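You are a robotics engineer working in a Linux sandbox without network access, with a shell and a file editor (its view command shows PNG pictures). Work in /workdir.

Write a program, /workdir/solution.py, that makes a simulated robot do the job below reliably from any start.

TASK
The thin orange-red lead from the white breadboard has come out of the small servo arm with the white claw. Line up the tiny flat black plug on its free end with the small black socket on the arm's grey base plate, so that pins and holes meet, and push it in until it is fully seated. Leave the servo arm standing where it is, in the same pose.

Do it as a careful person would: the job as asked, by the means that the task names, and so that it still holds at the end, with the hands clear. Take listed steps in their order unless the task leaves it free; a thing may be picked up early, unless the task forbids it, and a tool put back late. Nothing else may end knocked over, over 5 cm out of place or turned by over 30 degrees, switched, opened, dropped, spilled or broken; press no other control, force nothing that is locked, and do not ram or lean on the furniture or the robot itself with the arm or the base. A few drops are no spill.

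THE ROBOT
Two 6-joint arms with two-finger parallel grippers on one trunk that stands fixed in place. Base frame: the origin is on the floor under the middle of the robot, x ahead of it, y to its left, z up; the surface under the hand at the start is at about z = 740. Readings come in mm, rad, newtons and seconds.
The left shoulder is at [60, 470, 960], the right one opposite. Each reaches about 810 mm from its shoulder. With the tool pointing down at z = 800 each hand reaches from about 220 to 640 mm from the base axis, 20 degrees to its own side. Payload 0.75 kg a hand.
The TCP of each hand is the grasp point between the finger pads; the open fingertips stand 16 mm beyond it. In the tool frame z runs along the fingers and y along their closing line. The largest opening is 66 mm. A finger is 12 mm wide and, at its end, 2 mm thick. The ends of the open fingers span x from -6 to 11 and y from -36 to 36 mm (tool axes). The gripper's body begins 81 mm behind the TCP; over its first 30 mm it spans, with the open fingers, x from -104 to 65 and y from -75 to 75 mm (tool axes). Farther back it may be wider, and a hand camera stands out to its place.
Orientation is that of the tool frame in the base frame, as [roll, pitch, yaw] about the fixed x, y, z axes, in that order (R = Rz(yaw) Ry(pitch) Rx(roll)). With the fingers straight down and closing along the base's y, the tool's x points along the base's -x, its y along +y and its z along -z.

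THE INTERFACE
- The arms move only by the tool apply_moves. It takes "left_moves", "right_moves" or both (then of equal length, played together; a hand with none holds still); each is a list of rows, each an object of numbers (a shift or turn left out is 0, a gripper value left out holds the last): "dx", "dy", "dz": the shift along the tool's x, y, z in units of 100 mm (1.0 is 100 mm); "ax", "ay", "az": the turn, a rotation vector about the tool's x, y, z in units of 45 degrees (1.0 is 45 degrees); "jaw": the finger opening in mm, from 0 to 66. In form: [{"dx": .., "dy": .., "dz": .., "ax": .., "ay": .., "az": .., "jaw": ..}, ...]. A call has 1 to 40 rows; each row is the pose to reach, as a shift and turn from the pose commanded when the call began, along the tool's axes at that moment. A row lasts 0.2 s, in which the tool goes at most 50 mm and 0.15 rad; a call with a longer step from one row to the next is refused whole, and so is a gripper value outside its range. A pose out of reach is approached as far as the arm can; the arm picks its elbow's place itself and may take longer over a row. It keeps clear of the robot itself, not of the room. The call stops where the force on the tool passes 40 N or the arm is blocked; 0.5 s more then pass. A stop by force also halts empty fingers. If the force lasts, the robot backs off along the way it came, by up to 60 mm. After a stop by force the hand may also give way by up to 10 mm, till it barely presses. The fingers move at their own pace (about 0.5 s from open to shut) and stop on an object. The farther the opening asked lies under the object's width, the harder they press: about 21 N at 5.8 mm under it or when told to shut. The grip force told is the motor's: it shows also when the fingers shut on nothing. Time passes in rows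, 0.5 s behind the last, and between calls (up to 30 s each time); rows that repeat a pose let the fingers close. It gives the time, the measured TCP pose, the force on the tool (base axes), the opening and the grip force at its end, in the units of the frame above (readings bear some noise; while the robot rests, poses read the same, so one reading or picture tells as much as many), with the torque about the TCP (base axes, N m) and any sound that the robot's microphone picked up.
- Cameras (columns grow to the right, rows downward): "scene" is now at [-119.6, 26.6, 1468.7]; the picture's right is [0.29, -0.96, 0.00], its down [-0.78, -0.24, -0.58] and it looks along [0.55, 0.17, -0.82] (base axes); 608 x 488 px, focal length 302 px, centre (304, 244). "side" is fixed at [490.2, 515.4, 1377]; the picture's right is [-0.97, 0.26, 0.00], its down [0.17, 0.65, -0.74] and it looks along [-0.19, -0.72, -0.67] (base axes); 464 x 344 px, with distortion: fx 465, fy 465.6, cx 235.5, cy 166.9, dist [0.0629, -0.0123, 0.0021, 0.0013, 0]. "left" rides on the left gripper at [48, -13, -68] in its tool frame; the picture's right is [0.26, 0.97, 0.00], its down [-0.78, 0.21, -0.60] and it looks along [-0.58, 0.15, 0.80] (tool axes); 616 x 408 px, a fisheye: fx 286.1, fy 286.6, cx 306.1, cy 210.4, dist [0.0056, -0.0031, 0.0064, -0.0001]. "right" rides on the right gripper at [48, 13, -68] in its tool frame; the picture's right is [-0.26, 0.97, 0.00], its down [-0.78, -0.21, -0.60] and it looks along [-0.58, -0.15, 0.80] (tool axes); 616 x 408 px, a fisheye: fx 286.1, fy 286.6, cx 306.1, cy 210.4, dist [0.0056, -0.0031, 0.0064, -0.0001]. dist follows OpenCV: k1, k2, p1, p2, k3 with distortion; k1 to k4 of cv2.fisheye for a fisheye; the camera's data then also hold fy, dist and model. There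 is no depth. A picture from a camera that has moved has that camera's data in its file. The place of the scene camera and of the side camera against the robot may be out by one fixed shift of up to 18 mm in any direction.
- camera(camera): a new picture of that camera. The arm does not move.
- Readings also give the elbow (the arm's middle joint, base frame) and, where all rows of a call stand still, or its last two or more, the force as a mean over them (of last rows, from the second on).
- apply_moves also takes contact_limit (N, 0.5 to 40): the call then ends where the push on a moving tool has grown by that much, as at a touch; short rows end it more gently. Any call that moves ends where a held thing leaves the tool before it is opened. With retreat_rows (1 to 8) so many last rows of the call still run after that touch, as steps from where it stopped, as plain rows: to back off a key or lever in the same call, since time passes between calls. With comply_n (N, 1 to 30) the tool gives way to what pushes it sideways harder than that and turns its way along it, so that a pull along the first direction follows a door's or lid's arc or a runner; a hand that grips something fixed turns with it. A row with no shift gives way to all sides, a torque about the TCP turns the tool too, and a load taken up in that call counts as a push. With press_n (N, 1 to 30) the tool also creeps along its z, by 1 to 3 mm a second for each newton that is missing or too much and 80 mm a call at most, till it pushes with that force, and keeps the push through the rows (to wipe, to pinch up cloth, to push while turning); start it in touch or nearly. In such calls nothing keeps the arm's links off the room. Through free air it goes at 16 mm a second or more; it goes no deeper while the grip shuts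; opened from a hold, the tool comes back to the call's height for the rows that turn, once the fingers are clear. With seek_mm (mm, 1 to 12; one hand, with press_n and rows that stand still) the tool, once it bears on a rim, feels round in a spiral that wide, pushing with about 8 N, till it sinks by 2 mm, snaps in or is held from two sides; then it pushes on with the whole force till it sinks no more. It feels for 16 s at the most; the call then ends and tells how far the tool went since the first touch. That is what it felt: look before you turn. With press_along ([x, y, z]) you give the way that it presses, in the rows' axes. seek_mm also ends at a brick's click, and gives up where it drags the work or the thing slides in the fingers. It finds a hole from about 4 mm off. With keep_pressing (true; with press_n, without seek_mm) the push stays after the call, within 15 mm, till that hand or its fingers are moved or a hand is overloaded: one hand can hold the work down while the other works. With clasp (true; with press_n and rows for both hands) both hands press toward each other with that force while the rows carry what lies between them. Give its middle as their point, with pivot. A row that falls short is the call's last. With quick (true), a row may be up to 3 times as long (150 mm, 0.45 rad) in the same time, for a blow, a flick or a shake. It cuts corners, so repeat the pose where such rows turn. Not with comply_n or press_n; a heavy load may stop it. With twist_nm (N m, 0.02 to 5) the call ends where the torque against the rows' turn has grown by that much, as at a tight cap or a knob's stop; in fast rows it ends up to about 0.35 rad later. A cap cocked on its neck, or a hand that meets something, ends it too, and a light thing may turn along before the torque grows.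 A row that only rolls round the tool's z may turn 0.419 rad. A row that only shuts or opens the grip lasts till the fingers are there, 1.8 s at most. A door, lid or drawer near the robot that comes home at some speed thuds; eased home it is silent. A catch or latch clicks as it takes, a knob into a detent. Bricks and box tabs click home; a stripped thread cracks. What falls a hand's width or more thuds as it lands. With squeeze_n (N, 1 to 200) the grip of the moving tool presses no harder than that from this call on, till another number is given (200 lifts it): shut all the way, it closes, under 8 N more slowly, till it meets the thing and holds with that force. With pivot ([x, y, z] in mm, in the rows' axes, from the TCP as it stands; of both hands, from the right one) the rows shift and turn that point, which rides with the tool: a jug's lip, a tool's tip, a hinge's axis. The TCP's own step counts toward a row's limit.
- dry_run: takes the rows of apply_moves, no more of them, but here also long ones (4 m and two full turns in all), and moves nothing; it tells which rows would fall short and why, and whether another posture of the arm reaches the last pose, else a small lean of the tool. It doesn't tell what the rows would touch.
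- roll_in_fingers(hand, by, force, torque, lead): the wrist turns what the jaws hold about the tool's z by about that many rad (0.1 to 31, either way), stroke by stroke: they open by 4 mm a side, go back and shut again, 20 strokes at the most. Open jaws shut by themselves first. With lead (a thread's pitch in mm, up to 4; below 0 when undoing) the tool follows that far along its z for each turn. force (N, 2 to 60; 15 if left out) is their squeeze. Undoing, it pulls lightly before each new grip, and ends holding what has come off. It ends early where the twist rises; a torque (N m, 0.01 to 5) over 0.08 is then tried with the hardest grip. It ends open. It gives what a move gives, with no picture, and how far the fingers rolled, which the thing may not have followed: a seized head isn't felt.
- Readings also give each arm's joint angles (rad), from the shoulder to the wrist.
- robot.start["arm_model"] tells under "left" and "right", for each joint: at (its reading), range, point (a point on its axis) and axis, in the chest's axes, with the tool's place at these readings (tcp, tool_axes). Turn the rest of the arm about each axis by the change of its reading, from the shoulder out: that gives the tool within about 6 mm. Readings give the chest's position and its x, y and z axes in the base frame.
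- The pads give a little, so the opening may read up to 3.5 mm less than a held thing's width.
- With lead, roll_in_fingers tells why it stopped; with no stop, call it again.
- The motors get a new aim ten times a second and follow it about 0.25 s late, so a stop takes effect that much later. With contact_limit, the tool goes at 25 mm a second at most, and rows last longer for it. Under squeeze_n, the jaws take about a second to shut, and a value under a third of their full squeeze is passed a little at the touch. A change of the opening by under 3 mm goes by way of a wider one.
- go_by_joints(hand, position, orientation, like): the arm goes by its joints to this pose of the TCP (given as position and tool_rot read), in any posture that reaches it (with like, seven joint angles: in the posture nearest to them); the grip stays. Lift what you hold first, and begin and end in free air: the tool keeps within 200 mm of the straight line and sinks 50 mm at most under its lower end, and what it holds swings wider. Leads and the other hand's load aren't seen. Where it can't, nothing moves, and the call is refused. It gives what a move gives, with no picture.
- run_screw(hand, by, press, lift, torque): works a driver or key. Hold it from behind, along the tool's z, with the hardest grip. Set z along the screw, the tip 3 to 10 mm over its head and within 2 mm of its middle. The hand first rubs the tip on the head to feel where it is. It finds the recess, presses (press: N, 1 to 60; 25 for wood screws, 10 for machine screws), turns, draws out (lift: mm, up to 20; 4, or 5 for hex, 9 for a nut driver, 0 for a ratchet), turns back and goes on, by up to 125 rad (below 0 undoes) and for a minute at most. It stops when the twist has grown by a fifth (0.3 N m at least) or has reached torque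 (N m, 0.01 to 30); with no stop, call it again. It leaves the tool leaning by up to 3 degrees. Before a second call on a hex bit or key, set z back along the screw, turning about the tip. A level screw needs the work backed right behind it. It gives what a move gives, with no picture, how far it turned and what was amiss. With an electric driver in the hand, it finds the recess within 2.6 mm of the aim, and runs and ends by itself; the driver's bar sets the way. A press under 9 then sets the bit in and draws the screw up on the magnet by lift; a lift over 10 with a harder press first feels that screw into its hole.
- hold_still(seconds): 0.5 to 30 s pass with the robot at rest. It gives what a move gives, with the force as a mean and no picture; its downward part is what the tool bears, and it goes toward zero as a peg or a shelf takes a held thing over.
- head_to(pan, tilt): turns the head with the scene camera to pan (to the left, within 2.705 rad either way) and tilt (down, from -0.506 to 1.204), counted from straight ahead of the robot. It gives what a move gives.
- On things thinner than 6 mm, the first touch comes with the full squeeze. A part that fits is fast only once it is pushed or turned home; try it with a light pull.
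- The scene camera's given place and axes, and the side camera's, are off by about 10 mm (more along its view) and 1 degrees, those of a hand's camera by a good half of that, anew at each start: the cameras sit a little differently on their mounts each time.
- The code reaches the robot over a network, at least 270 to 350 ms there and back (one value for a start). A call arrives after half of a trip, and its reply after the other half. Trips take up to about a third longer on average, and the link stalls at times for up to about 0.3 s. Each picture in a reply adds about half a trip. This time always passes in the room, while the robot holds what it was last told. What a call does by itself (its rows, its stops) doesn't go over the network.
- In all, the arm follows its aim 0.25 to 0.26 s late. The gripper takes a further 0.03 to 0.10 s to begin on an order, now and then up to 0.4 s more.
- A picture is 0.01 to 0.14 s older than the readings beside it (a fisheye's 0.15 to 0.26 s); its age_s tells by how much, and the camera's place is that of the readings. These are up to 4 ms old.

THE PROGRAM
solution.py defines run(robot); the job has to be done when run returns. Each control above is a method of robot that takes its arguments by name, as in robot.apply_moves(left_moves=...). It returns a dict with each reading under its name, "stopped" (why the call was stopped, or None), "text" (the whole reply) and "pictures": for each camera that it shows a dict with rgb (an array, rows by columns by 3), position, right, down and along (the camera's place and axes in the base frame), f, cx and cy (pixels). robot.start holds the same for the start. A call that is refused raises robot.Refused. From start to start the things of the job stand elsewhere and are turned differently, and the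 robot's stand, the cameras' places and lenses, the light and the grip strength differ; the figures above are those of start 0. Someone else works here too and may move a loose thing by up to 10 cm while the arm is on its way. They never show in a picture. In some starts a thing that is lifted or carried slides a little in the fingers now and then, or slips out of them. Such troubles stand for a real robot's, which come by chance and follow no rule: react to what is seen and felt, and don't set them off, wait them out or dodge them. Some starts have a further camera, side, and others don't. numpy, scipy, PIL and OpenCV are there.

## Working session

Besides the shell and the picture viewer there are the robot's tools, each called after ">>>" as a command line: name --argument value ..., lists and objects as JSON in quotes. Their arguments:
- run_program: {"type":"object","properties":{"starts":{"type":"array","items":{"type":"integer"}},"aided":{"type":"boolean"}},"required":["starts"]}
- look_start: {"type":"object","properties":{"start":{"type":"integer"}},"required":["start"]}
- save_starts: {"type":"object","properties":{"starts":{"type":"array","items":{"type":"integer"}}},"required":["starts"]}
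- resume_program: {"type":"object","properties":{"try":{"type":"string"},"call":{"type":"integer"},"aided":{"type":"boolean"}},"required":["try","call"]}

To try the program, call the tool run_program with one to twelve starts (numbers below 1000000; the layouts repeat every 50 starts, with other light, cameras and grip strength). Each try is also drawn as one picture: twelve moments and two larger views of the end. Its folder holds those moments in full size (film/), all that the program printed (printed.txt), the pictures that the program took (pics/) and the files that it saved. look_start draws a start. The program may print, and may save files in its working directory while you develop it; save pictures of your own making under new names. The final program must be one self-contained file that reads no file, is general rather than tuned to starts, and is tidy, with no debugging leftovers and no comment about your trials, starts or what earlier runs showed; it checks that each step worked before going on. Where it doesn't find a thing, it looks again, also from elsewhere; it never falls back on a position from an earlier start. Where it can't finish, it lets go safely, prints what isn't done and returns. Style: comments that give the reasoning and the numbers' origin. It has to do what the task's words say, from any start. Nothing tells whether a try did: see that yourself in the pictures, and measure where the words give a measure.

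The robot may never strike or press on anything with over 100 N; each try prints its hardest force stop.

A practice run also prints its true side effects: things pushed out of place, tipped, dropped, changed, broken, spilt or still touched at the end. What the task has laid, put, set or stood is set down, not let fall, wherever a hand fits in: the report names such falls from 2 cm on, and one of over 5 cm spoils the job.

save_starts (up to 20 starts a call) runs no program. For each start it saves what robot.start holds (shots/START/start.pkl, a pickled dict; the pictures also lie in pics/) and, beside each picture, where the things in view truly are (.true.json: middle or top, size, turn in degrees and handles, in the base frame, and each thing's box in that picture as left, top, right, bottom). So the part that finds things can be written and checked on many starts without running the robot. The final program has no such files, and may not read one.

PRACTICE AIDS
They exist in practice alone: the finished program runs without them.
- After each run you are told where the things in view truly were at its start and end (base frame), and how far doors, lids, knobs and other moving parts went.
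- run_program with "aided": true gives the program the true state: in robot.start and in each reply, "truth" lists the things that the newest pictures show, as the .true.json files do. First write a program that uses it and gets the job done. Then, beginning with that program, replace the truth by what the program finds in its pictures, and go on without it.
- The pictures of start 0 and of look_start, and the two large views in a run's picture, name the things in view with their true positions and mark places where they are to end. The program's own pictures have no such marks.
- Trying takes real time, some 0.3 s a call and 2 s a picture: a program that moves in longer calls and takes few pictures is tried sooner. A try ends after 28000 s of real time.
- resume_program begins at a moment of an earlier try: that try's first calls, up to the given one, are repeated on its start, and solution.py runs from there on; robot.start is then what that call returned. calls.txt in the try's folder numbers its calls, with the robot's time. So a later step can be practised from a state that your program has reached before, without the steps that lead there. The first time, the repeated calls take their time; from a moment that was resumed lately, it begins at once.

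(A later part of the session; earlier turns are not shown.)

```bash
cd /workdir/dev; python t_ap.py | tail -9 | cut -c1-200
```

```text
start901 seen 15 true 16 approach [-2.6  1.1 -0.6] held [-0.61, -1.37] hover (0, 6)
start981 seen 4 true 3 approach [ 0.3 -4.1  0.3] held [-1.12, -1.64] hover (0, 8)
tart1001 seen 1 true 3 approach [-0.4  0.2  0.1] held [-0.31, -0.53] hover (1, 1)
tart1002 seen 1 true 0 approach [-0.6  0.2 -0. ] held [-0.56, -0.47] hover (0, 3)
tart1018 seen 3 true 0 approach [-0.8 -0.7 -0.2] held [-1.79, -0.52] hover (3, 2)
tart1020 seen 1 true 0 approach [-0.5  0.4 -0. ] held [-0.71, -0.25] hover (1, 3)
tart1031 seen 4 true 3 approach [-0.6 -0.8  0.1] held [-1.16, -1.22] hover (0, 4)
55 [ 6 21 12  7  4  1  2  0  0  0  0  0  2] [1.00439036 1.98718937]
[('start707', 9, [1.0, -0.0, -0.0], [0.21, -1.28], (1, 15)), ('start731', 23, [-0.0, -0.0, -1.0], [14.86, -0.33], (0, 17)), ('start833', 0, [1.0, -1.0, -0.0], [-0.2, -1.06], (0, 6))]
```

```bash
cd /workdir/dev; cat mk.sh; ./mk.sh final; wc /workdir/solution.py; grep -n -i -E "DBG|truth|traceback|tw\(|open\(|pickle|imwrite|\.save|trial|layout|start [0-9]|earlier run" /workdir/solution.py | head -30; python -m pyflakes /workdir/solution.py 2>&1 | head
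```

```text
#!/bin/sh
# mk.sh: dev build;  mk.sh final: without the debugging lines
cd /workdir/dev
if [ "$1" = final ]; then cat src/*.py | grep -v 'DBG' > ../solution.py; else cat src/*.py dbg.py $1 > ../solution.py; fi
python -m py_compile ../solution.py && wc -l ../solution.py
1835 ../solution.py
 1835 12636 97904 /workdir/solution.py
1210:                trial = [copy.copy(view) for view in views[-3:]]
1211:                plug, share = fit_plug(trial, place)
1212:                lead, _ = trace_lead(trial, plug)
1213:                if share > 0.6 and is_lead_end(trial, plug, lead):
python3.13: No module named pyflakes
```

```bash
sed -n 1,520p /workdir/solution.py
```

```text
"""Plugs the breadboard's orange-red lead back into the socket on the servo arm's base plate.

The plug is 3 mm thick and the hands lie millimetres and degrees from where they are read,
so everything is measured with the camera of the hand that does the work:

1. The servo arm is found, and serves to calibrate both arms and their cameras.
2. The plug and the course of its lead are found in three close views.
3. A grip is chosen that fits both there and at the socket. If there is no good one, a hand
   first draws the lead along the bench to a better spot.
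4. The plug is picked up, measured in the fingers, carried low and pushed home.
5. It counts as done when it was heard to snap in, stays in with the hands clear, and the
   servo arm's display has lit. After any failed step the hand lets go and looks again.
"""
import collections
import contextlib
import copy
import functools
import itertools
import re

import cv2
import numpy as np
from scipy.ndimage import gaussian_filter1d, map_coordinates
from scipy.optimize import least_squares
from scipy.spatial.transform import Rotation

TABLE = 740.0
HANDS = ("left", "right")
X, Y, Z = range(3)


class Failed(Exception):
    """A step did not work; the message says what was seen or felt."""


@contextlib.contextmanager
def reported():
    """Prints why a step failed, and goes on."""
    try:
        yield
    except Failed as failure:
        print(failure)
    except (ValueError, IndexError, cv2.error) as error:
        print(f"a picture or a plan came out empty: {error}")


# ---------------------------------------------------------------- poses
# Poses are 4 x 4 matrices in mm, or stacks of them. A "twist" is a shift and a rotation
# vector. A box is its low and its high corner.

inv = np.linalg.inv


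def pose(at=(0, 0, 0), axes=np.eye(3)):
    at = np.asarray(at, float)
    out = np.zeros(np.broadcast_shapes(at.shape[:-1], axes.shape[:-2]) + (4, 4))
    out[..., :3, :3], out[..., :3, 3], out[..., 3, 3] = axes, at, 1
    return out


def about(axis, angle):
    a, b = (axis + 1) % 3, (axis + 2) % 3
    out = np.zeros(np.shape(angle) + (3, 3))
    out[..., axis, axis] = 1
    out[..., a, a] = out[..., b, b] = np.cos(angle)
    out[..., b, a], out[..., a, b] = np.sin(angle), -np.sin(angle)
    return out


def from_twist(twist):
    twist = np.asarray(twist, float)
    return pose(twist[..., :3], Rotation.from_rotvec(twist[..., 3:6]).as_matrix())


def to_twist(frame):
    return np.concatenate([frame[..., :3, 3], Rotation.from_matrix(frame[..., :3, :3]).as_rotvec()], axis=-1)


def apply(frame, points):
    points = np.asarray(points, float)
    origin = frame[..., :3, 3] if points.ndim == 1 else frame[..., None, :3, 3]
    return points @ np.swapaxes(frame[..., :3, :3], -1, -2) + origin


def shifted(frame, by):
    return pose(by) @ frame


def nudged(frame, twist):
    """The frame shifted, and turned about its own origin, in the axes that it is given in."""
    return pose(frame[:3, 3]) @ from_twist(twist) @ pose(axes=frame[:3, :3])


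def length(v):
    return np.linalg.norm(v, axis=-1)


def unit(v):
    return v / (length(v)[..., None] + 1e-12)


def bearing(vectors):
    return np.arctan2(vectors[..., 1], vectors[..., 0])


def wrapped(angle):
    return (angle + np.pi) % (2 * np.pi) - np.pi


def combinations(*values):
    """Every combination of the values, as one flat array for each of them."""
    return [a.ravel() for a in np.meshgrid(*values, indexing="ij")]


def pointing_down(heading, lean=0.0):
    """Tool axes: fingers down, tipped by lean toward heading, where the hand's camera looks."""
    return about(Z, heading) @ about(Y, np.pi - lean)


def boxes(*rows):
    return np.array(rows, float).reshape(-1, 2, 3)


def box_skin(box, spacing):
    """Points on the faces of a box."""
    counts = ((box[1] - box[0]) / spacing).astype(int) + 2
    grid = np.stack(combinations(*map(np.linspace, *box, counts)), axis=1)
    return grid[((grid == box[0]) | (grid == box[1])).any(axis=1)]


def box_distance(points, solids, most=60.0):
    """Distance from each point to the nearest box, below zero inside one, and capped at most."""
    out = np.full(points.shape[:-1], most)
    near = ((points > solids.min(axis=(0, 1)) - most) & (points < solids.max(axis=(0, 1)) + most)).all(axis=-1)
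    close, best = np.ascontiguousarray(points[near].T, np.float32), out[near]
    for low, high in solids.astype(np.float32)[..., None]:
        gap = np.maximum(low - close, close - high)
        best = np.minimum(best, np.sqrt((np.maximum(gap, 0) ** 2).sum(axis=0)) + np.minimum(gap.max(axis=0), 0))
    out[near] = best
    return out


def hits(origin, rays, solids, grow=0.0):
    """Distance along each ray to the first box; inf for a miss."""
    rays, origin = np.where(np.abs(rays) < 1e-9, 1e-9, rays)[:, None], origin[..., None, :]
    a, b = (solids[:, 0] - grow - origin) / rays, (solids[:, 1] + grow - origin) / rays
    enter, leave = np.minimum(a, b).max(axis=2), np.maximum(a, b).min(axis=2)
    return np.where((enter < leave) & (leave > 0), enter, np.inf).min(axis=1)


# ---------------------------------------------------------------- pictures

class View:
    """One picture with its lens; frame is the camera's pose in the base frame."""

    def __init__(self, picture):
        self.rgb = np.asarray(picture["rgb"], np.float32)
        self.grey = self.rgb.mean(axis=2)
        self.focal = np.array([picture["f"], picture.get("fy", picture["f"])])
        self.centre = np.array([picture["cx"], picture["cy"]])
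        self.fisheye = picture.get("model") == "fisheye"
        self.dist = np.asarray(picture.get("dist", np.zeros(4)), float)
        axes = np.stack([picture[k] for k in ("right", "down", "along")], axis=1)
        self.frame = pose(picture["position"], Rotation.from_matrix(axes).as_matrix())
        rows, cols = np.indices(self.grey.shape)
        self.free = np.ones(self.grey.shape, np.uint8)
        if self.fisheye:
            # The image circle ends 314 px from the centre.
            self.free[np.hypot(cols - self.centre[0], rows - self.centre[1]) > 305] = 0
        # The bench is the bright thing that fills most of each picture.
        lit = self.grey >= np.percentile(self.grey[self.free > 0], 60)
        self.bench = np.median(self.rgb[lit], axis=0)

    def orange(self):
        """0 to 1: how surely a pixel shows something thin and orange, whatever the colour cast."""
        red, green, blue = np.moveaxis(cv2.GaussianBlur(self.rgb, (0, 0), 0.7) / self.bench, 2, 0)
        warmth = (red - 0.4 * green - 0.6 * blue) / (red + 0.15)
        ridge = cv2.morphologyEx(np.maximum(warmth, 0), cv2.MORPH_TOPHAT, np.ones((15, 15)))
        return np.clip((ridge - 0.06) / 0.2, 0, 1) * self.free

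    def black(self):
        """0 to 1: how surely a pixel shows something small and black; shadows are paler."""
        around = cv2.morphologyEx(cv2.blur(self.grey, (3, 3)), cv2.MORPH_CLOSE, np.ones((51, 51)))
        dark = np.clip((0.65 - self.grey / (around + 1)) / 0.25, 0, 1)
        return dark * (1 - self.orange) * self.free

    def _stretch(self, angle):
        return np.polyval(np.r_[self.dist[3::-1], 1.0], angle * angle)

    def pixels(self, points):
        """Pixels of points given in the camera's axes."""
        xy = points[..., :2]
        if self.fisheye:
            r = np.linalg.norm(xy, axis=-1) + 1e-9
            angle = np.arctan2(r, points[..., 2])
            scale = angle * self._stretch(np.minimum(angle, 1.3)) / r
        else:
            scale = 1 / np.maximum(points[..., 2], 1.0)
        return xy * scale[..., None] * self.focal + self.centre

    def rays(self, pixels):
        """Unit rays, in the camera's axes."""
        xy = (np.asarray(pixels, float) - self.centre) / self.focal
        if not self.fisheye:
            return unit(np.concatenate([xy, np.ones_like(xy[..., :1])], axis=-1))
        bent = angle = np.linalg.norm(xy, axis=-1, keepdims=True) + 1e-9
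        for _ in range(4):
            angle = bent / self._stretch(np.minimum(angle, 1.3))
        return np.concatenate([xy / bent * np.sin(angle), np.cos(angle)], axis=-1)

    def project(self, points):
        return self.pixels(apply(inv(self.frame), points))

    def on_level(self, pixels, z):
        rays = self.rays(pixels) @ self.frame[:3, :3].T
        reach = (z - self.frame[2, 3]) / np.minimum(rays[..., 2:], -1e-3)
        return self.frame[:3, 3] + reach * rays

    def silhouette(self, frame, solids):
        mask = np.zeros(self.grey.shape, np.uint8)
        for box in solids:
            corners = self.project(apply(frame, list(itertools.product(*box.T))))
            cv2.fillConvexPoly(mask, cv2.convexHull(np.round(8 * corners).astype(np.int32)), 1, shift=3)
        return mask > 0

    def sees(self, pixels):
        return sample(self.free, pixels, order=0, mode="constant") > 0

    def edges(self, pixels, normals, reach):
        """Offset along each normal to the best dark-to-bright step, and its slope."""
        steps = np.arange(-reach - 2, reach + 2.01, 0.5)
        line = pixels[:, None] + steps[None, :, None] * normals[:, None]
        side = (normals[:, ::-1] * [1, -1])[:, None]
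        profile = sum(sample(self.grey, line + k * side) for k in (-0.7, 0, 0.7)) / 3
        slope = 2 * gaussian_filter1d(profile, 1.6, axis=1, order=1, mode="nearest")
        near = np.exp(-0.5 * (steps / (1.2 * reach)) ** 2)
        best = np.argmax((slope * near)[:, 4:-4], axis=1) + 4
        left, top, right = (slope[np.arange(len(pixels)), best + k] for k in (-1, 0, 1))
        vertex = 0.5 * (left - right) / np.minimum(left - 2 * top + right, -1e-6)
        return steps[best] + 0.5 * np.clip(vertex, -1.5, 1.5), top


def sample(image, pixels, order=1, mode="nearest"):
    return map_coordinates(image, [pixels[..., 1], pixels[..., 0]], order=order, mode=mode)


def grown(mask, by):
    return cv2.dilate(mask.astype(np.uint8), cv2.getStructuringElement(cv2.MORPH_ELLIPSE, (2 * by + 1,) * 2)) > 0


def box_outline(box, eye, spacing):
    """Points on the outline of a box seen from eye, and directions that run round it."""
    points, tangents = [], []
    facing = np.array([eye < box[0], eye > box[1]])
    for a in range(3):
        b, c = (a + 1) % 3, (a + 2) % 3
        count = max(int((box[1, a] - box[0, a]) / spacing), 1)
        for i, j in itertools.product((0, 1), repeat=2):
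            if facing[i, b] == facing[j, c]:
                continue
            edge = np.empty((count, 3))
            edge[:, a] = np.linspace(box[0, a], box[1, a], count + 2)[1:-1]
            edge[:, b], edge[:, c] = box[i, b], box[j, c]
            along = np.eye(3)[a]
            along *= np.sign(np.cross(edge[0] - eye, along) @ (edge[0] - box.mean(axis=0)))
            points.append(edge)
            tangents.append(np.tile(along, (count, 1)))
    return np.vstack(points), np.vstack(tangents)


def outline_pixels(view, in_camera, points, tangents):
    """Pixels of outline points and their outward normals."""
    pixels = view.pixels(apply(in_camera, points))
    along = unit(view.pixels(apply(in_camera, points + 0.1 * tangents)) - pixels)
    return pixels, along[:, ::-1] * [-1, 1]


def best_slide(view, in_camera, outline):
    """The shift across the line of sight that lays most of a small outline on edges.

    Searching all shifts at once keeps the edge of a shadow from catching one side of it.
    """
    points, tangents = outline(in_camera)
    if not len(points):
        return np.zeros(3)
    pixels, normals = outline_pixels(view, in_camera, points, tangents)
    slides = np.stack(combinations(*[np.arange(-12, 13.0)] * 2), axis=1)
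    outer, inner = (sample(view.grey, pixels + slides[:, None] + side * normals) + 5 for side in (1.5, -1.5))
    slide = slides[np.argmax(np.clip(np.log(outer / inner), 0, 0.4).mean(axis=1))]
    middle = in_camera[:3, 3]
    return view.rays(view.pixels(middle) + slide) * length(middle) - middle


def fit_outlines(sights, spread, reaches, start=None):
    """Finds the parameters that lay dark outlines on the edges in the pictures.

    A sight is (view, place, outline): place(parameters) gives the thing's pose in the
    camera and outline(that pose) its outline. spread is each parameter's prior deviation
    from zero, and reaches are the search widths in px, round by round. Returns the
    parameters, their covariance and the share of the outline that lies on an edge.
    """
    spread = np.asarray(spread, float)
    x = np.zeros(len(spread)) if start is None else np.array(start, float)
    for reach in reaches:
        normal, pull, on_edge = np.diag(spread ** -2.0), -x / spread ** 2, [np.zeros(1)]
        noise = max(0.4, reach / 5)
        for view, place, outline in sights:
            points, tangents = outline(place(x))
            if not len(points):
                continue
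            pixels, normals = outline_pixels(view, place(x), points, tangents)
            offset, slope = view.edges(pixels, normals, reach)
            moved = np.stack([apply(place(x + step), points) for step in 1e-4 * np.eye(len(x))])
            jacobian = ((view.pixels(moved) - pixels) * normals).sum(axis=2).T / 1e-4
            # Grain gives slopes of up to 4 grey levels a pixel; outliers fade out.
            weight = np.clip((slope - 4) / 10, 0, 1) / (1 + (offset / (2 * noise)) ** 2) ** 2
            normal += jacobian.T @ (jacobian * weight[:, None]) / noise ** 2
            pull += jacobian.T @ (weight * offset) / noise ** 2
            on_edge.append((slope > 6) & (np.abs(offset) < 1.0))
        x = x + np.linalg.solve(normal, pull)
    return x, np.linalg.inv(normal), np.concatenate(on_edge).mean()


# ---------------------------------------------------------------- the fingers
# Triangulated from hand pictures at several openings, in tool axes, for the finger on
# the +y side with the jaws shut. Its inner face leans back by 6 degrees.

FINGER_EDGES = [([5.9, -0.1, 16.0], [0.3, -0.1, 16.0], 8),
                ([-2.76, 0.24, 12.73], [-25.64, 6.61, -50.0], 16),
                ([15.45, 17.73, -20.0], [8.58, 3.14, 14.0], 12)]
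FINGER_BLADE = np.array([[8.2, 0, 16], [-1.6, 0, 16], [8.2, 2.3, 16], [-1.6, 2.3, 16],
                         [-32.3, 8.5, -68], [-32.3, 30, -68], [19.7, 5.8, -42], [19.7, 27, -42]])
FINGER_ROOT = np.array([[x, y, z] for y in (6.0, 34.0) for x, z in
                        ((19, -40), (26, -44), (30, -50), (31, -58), (24, -75), (-32, -75))])
FINGERTIP = np.array([3.3, 0.0, 16.0])


def nominal_mount(hand):
    """The hand camera in the tool frame, as the robot's description gives it."""
    side = 1 if hand == "right" else -1
    along, right = np.array([-0.577, -0.153 * side, 0.802]), np.array([-0.256 * side, 0.967, 0])
    axes = np.stack([right, np.cross(along, right), along], axis=1)
    return pose([47.6, 12.6 * side, -67.7], Rotation.from_matrix(axes).as_matrix())


def finger_outline(opening):
    points, tangents = [], []
    for side, (a, b, count) in itertools.product((-1, 1), FINGER_EDGES):
        points.append((np.linspace(a, b, count) + [0, opening / 2, 0]) * [1, side, 1])
        tangents.append(np.tile(unit(np.subtract(b, a)) * [side, 1, side], (count, 1)))
    return np.vstack(points), np.vstack(tangents)


def finger_mask(view, mount, opening):
    mask = np.zeros(view.grey.shape, np.uint8)
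    for side, part in itertools.product((-1, 1), (FINGER_BLADE, FINGER_ROOT)):
        corners = apply(inv(mount), (part + [0, opening / 2, 0]) * [1, side, 1])
        for trio in itertools.combinations(corners, 3):
            rim = np.vstack([np.linspace(trio[k - 1], trio[k], 8) for k in range(3)])
            cv2.fillPoly(mask, [np.round(8 * view.pixels(rim)).astype(np.int32)], 1, shift=3)
    return mask


def fit_mount(hand, shots):
    """The camera's true place in the tool frame from (view, opening) pairs, and the fit's share."""
    nominal = nominal_mount(hand)
    shifts = np.array(list(itertools.product(range(-10, 11, 2), range(-10, 11, 2),
                                             range(-24, 25, 4))), float)
    score = np.zeros(len(shifts))
    sights = []
    for view, opening in shots:
        outline = finger_outline(opening)
        _, normals = outline_pixels(view, inv(nominal), *outline)
        pixels = view.pixels(apply(inv(nominal), outline[0]) - shifts[:, None])
        bright = (view.grey > 0.45 * np.percentile(view.grey, 85)).astype(np.float32)
        bright = cv2.GaussianBlur(bright, (0, 0), 3)
        score += (sample(bright, pixels + 5 * normals) - sample(bright, pixels - 5 * normals)).mean(axis=1)
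        sights.append((view, lambda x: inv(nominal @ from_twist(x)), lambda _, o=outline: o))
    x, _, share = fit_outlines(sights, [4, 4, 8, 0.007, 0.007, 0.007], (12, 8, 5, 3, 2, 2),
                               np.r_[shifts[np.argmax(score)], 0, 0, 0])
    return nominal @ from_twist(x), share


# ---------------------------------------------------------------- the servo arm
# Its dark parts as boxes (low corner, high corner), triangulated from hand pictures and
# scaled to its 120 x 110 mm plate. Origin: on the bench under the turntable's axis;
# x points to the claw.

RIG = boxes(
    [-57.9, 12.2, 9.2, -46.3, 29.7, 15.7],     # socket
    [-37.8, -52.7, 9.2, 37.5, -32.5, 16.6],    # display
    [-29.7, -9.8, 9.2, 10.1, 9.6, 45.3],       # base servo
    [-37.0, -9.0, 35.5, 17.2, 9.0, 38.0],      # its flange
    [-15.9, -22.3, 53.0, 15.6, 16.6, 54.6],    # turntable
    [-9.7, -20.2, 56.2, 9.7, 15.6, 95.2],      # shoulder servo
    [-12.8, -22.3, 53.2, 12.5, -20.7, 103.2],  # its bracket
    [-10.7, 23.2, 75.0, 36.1, 24.8, 96.1],     # boom: two cheeks, front and servo
    [-10.8, -24.8, 75.0, 34.6, -23.2, 96.0],
    [34.0, -38.7, 74.0, 35.8, 24.7, 97.1],
    [35.8, -29.8, 75.7, 71.9, 9.7, 95.1],
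    [-36.5, -7.7, 9.2, 17.3, 7.7, 35.1],       # from here on rough hulls of posts, knob, wrist
    [-8.6, -20.2, 95.6, 8.6, 8.6, 102.3],
    [-6.7, -36.5, 79.3, 6.7, -25.0, 92.7],
    [35.5, -36.5, 77.4, 64.3, 17.3, 93.7],
    [72.0, -21.1, 63.0, 120.0, 21.1, 91.8])
RIG_SHARP = 11  # so many of them have true edges
# What the hands keep off: the tower with the boom's cables and the white claw, and the plate.
TOWER = np.vstack([RIG[2:], boxes([10, -27, 74, 72, 25, 103], [10, -39, 74, 72, 25, 95], [120, -34, 78, 172, 34, 98])])
FOOT = np.vstack([RIG[:2], boxes([-60, -55, 0, 60, 55, 9])])


def rig_outline(view):
    def outline(in_camera):
        eye = inv(in_camera)[:3, 3]
        parts = [box_outline(box, eye, 3.0 if k else 1.0) for k, box in enumerate(RIG[:RIG_SHARP])]
        points, tangents = (np.vstack(part) for part in zip(*parts))
        pixels, normals = outline_pixels(view, in_camera, points, tangents)
        keep = view.sees(pixels - 2 * normals)
        for out in (1.0, 3.5):
            # An edge counts only where something bright lies behind it.
            beside = pixels + out * normals
            keep &= view.sees(beside)
            keep &= np.isinf(hits(eye, view.rays(beside) @ in_camera[:3, :3], RIG))
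        return points[keep], tangents[keep]
    return outline


def match_shape(view, solids, guess, reach, turns):
    """Slides and turns a dark thing on the bench till its silhouette fits; gives (score, pose).

    The score is the dark share of the silhouette less that of a rim round it.
    """
    dark = np.clip((0.55 - view.grey / view.bench.mean()) / 0.2, 0, 1).astype(np.float32)
    dark[view.free == 0] = 0.4
    middle = solids.mean(axis=(0, 1))
    centre = apply(guess, middle)
    scale = view.focal[0] / length(centre - view.frame[:3, 3])
    span = int(reach * scale) + 1
    dark = np.pad(dark, span, constant_values=0.4)
    best = (-1.0, guess)
    for angle in turns:
        turned = guess @ pose(middle, about(Z, angle)) @ pose(-middle)
        inside = view.silhouette(turned, solids)
        rim = grown(inside, int(10 * scale) + 1) & ~inside
        if not rim.any():
            continue
        x, y, w, h = cv2.boundingRect((rim | inside).astype(np.uint8))
        inside, rim = inside[y:y + h, x:x + w], rim[y:y + h, x:x + w]
        template = (inside / inside.sum() - rim / rim.sum()).astype(np.float32)
        scores = cv2.matchTemplate(dark[y:y + h + 2 * span, x:x + w + 2 * span], template, cv2.TM_CCORR)
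        _, score, _, at = cv2.minMaxLoc(scores)
        if score > best[0]:
            best = (score, shifted(turned, view.on_level(view.project(centre) + at - span, centre[2]) - centre))
    return best


# ---------------------------------------------------------------- the plug and its lead
# A block of 3 x 12 x 12 mm. Its axes: z toward the lead, x out of the flat face that
# bears a band of gold contacts near the foot.

PLUG = np.array([[-1.5, -6.0, -6.0], [1.5, 6.0, 6.0]])
PLUG_SKIN = box_skin(PLUG, 2.0)
LEAD_HEIGHT = 45.0  # the lead arches about 30 mm high from a standing plug
LEAD_STEP = 4.0


def sphere(count):
    """Evenly spread unit vectors."""
    z, round_ = np.linspace(-1, 1, count), 2.39996 * np.arange(count)
    return np.c_[np.sqrt(1 - z * z) * np.cos(round_), np.sqrt(1 - z * z) * np.sin(round_), z]


def plug_outline(view):
    covered = grown(view.orange > 0.5, 2)

    def outline(in_camera):
        points, tangents = box_outline(PLUG, inv(in_camera)[:3, 3], 0.8)
        pixels, normals = outline_pixels(view, in_camera, points, tangents)
        keep = view.sees(pixels) & view.sees(pixels + 2.5 * normals) & ~sample(covered, pixels, order=0)
        return points[keep], tangents[keep]
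    return outline


def plug_spots(view):
    """Middles of lone black spots of the plug's size, and how surely a lead runs up to each."""
    black = (view.black > 0.5).astype(np.uint8)
    joined = cv2.morphologyEx(black, cv2.MORPH_OPEN, np.ones((2, 2)))
    joined = cv2.morphologyEx(joined, cv2.MORPH_CLOSE, np.ones((7, 7)))  # the lead may cross it
    _, labels, stats, middles = cv2.connectedComponentsWithStats(joined * view.free)
    scale = length(view.on_level(middles, TABLE) - view.frame[:3, 3]) / view.focal[0]
    area, span = stats[:, 4] * scale ** 2, stats[:, 2:4].max(axis=1) * scale
    spots = np.flatnonzero((area > 20) & (area < 500) & (span > 7) & (span < 36) & (scale < 4))
    wire, weights = view.orange * ~grown(black, 1), []
    for k in spots:
        (x, y), r = middles[k].astype(int), int(25 / scale[k])
        patch = np.s_[max(y - r, 0):y + r + 1, max(x - r, 0):x + r + 1]
        lead = wire[patch].sum() * scale[k] ** 2
        clutter = black[patch][~grown(labels[patch] == k, 2)].sum() * scale[k] ** 2
        weights.append((0.3 + 0.7 * min(lead / 20, 1)) / (1 + clutter / 100))
    return middles[spots], np.array(weights)


def plug_places(views):
    """Points that look like the plug in two views or more, the likeliest first."""
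    spots = [(k, view.frame[:3, 3], view.frame[:3, :3] @ ray)
             for k, view in enumerate(views) for ray in view.rays(plug_spots(view)[0])]
    found = []
    for (i, a, u), (j, b, v) in itertools.combinations(spots, 2):
        if i == j or u @ v > 0.985:
            continue
        s, t = np.linalg.lstsq(np.c_[u, -v], b - a, rcond=None)[0]
        point = (a + s * u + b + t * v) / 2
        if min(s, t) > 60 and length(a + s * u - point) < 3 and point[2] > TABLE - 8:
            votes = np.zeros(len(views))
            for k, eye, ray in spots:
                votes[k] = max(votes[k], 1 - length(np.cross(point - eye, ray)) / 10)
            found.append((votes.sum(), point))
    places = []
```

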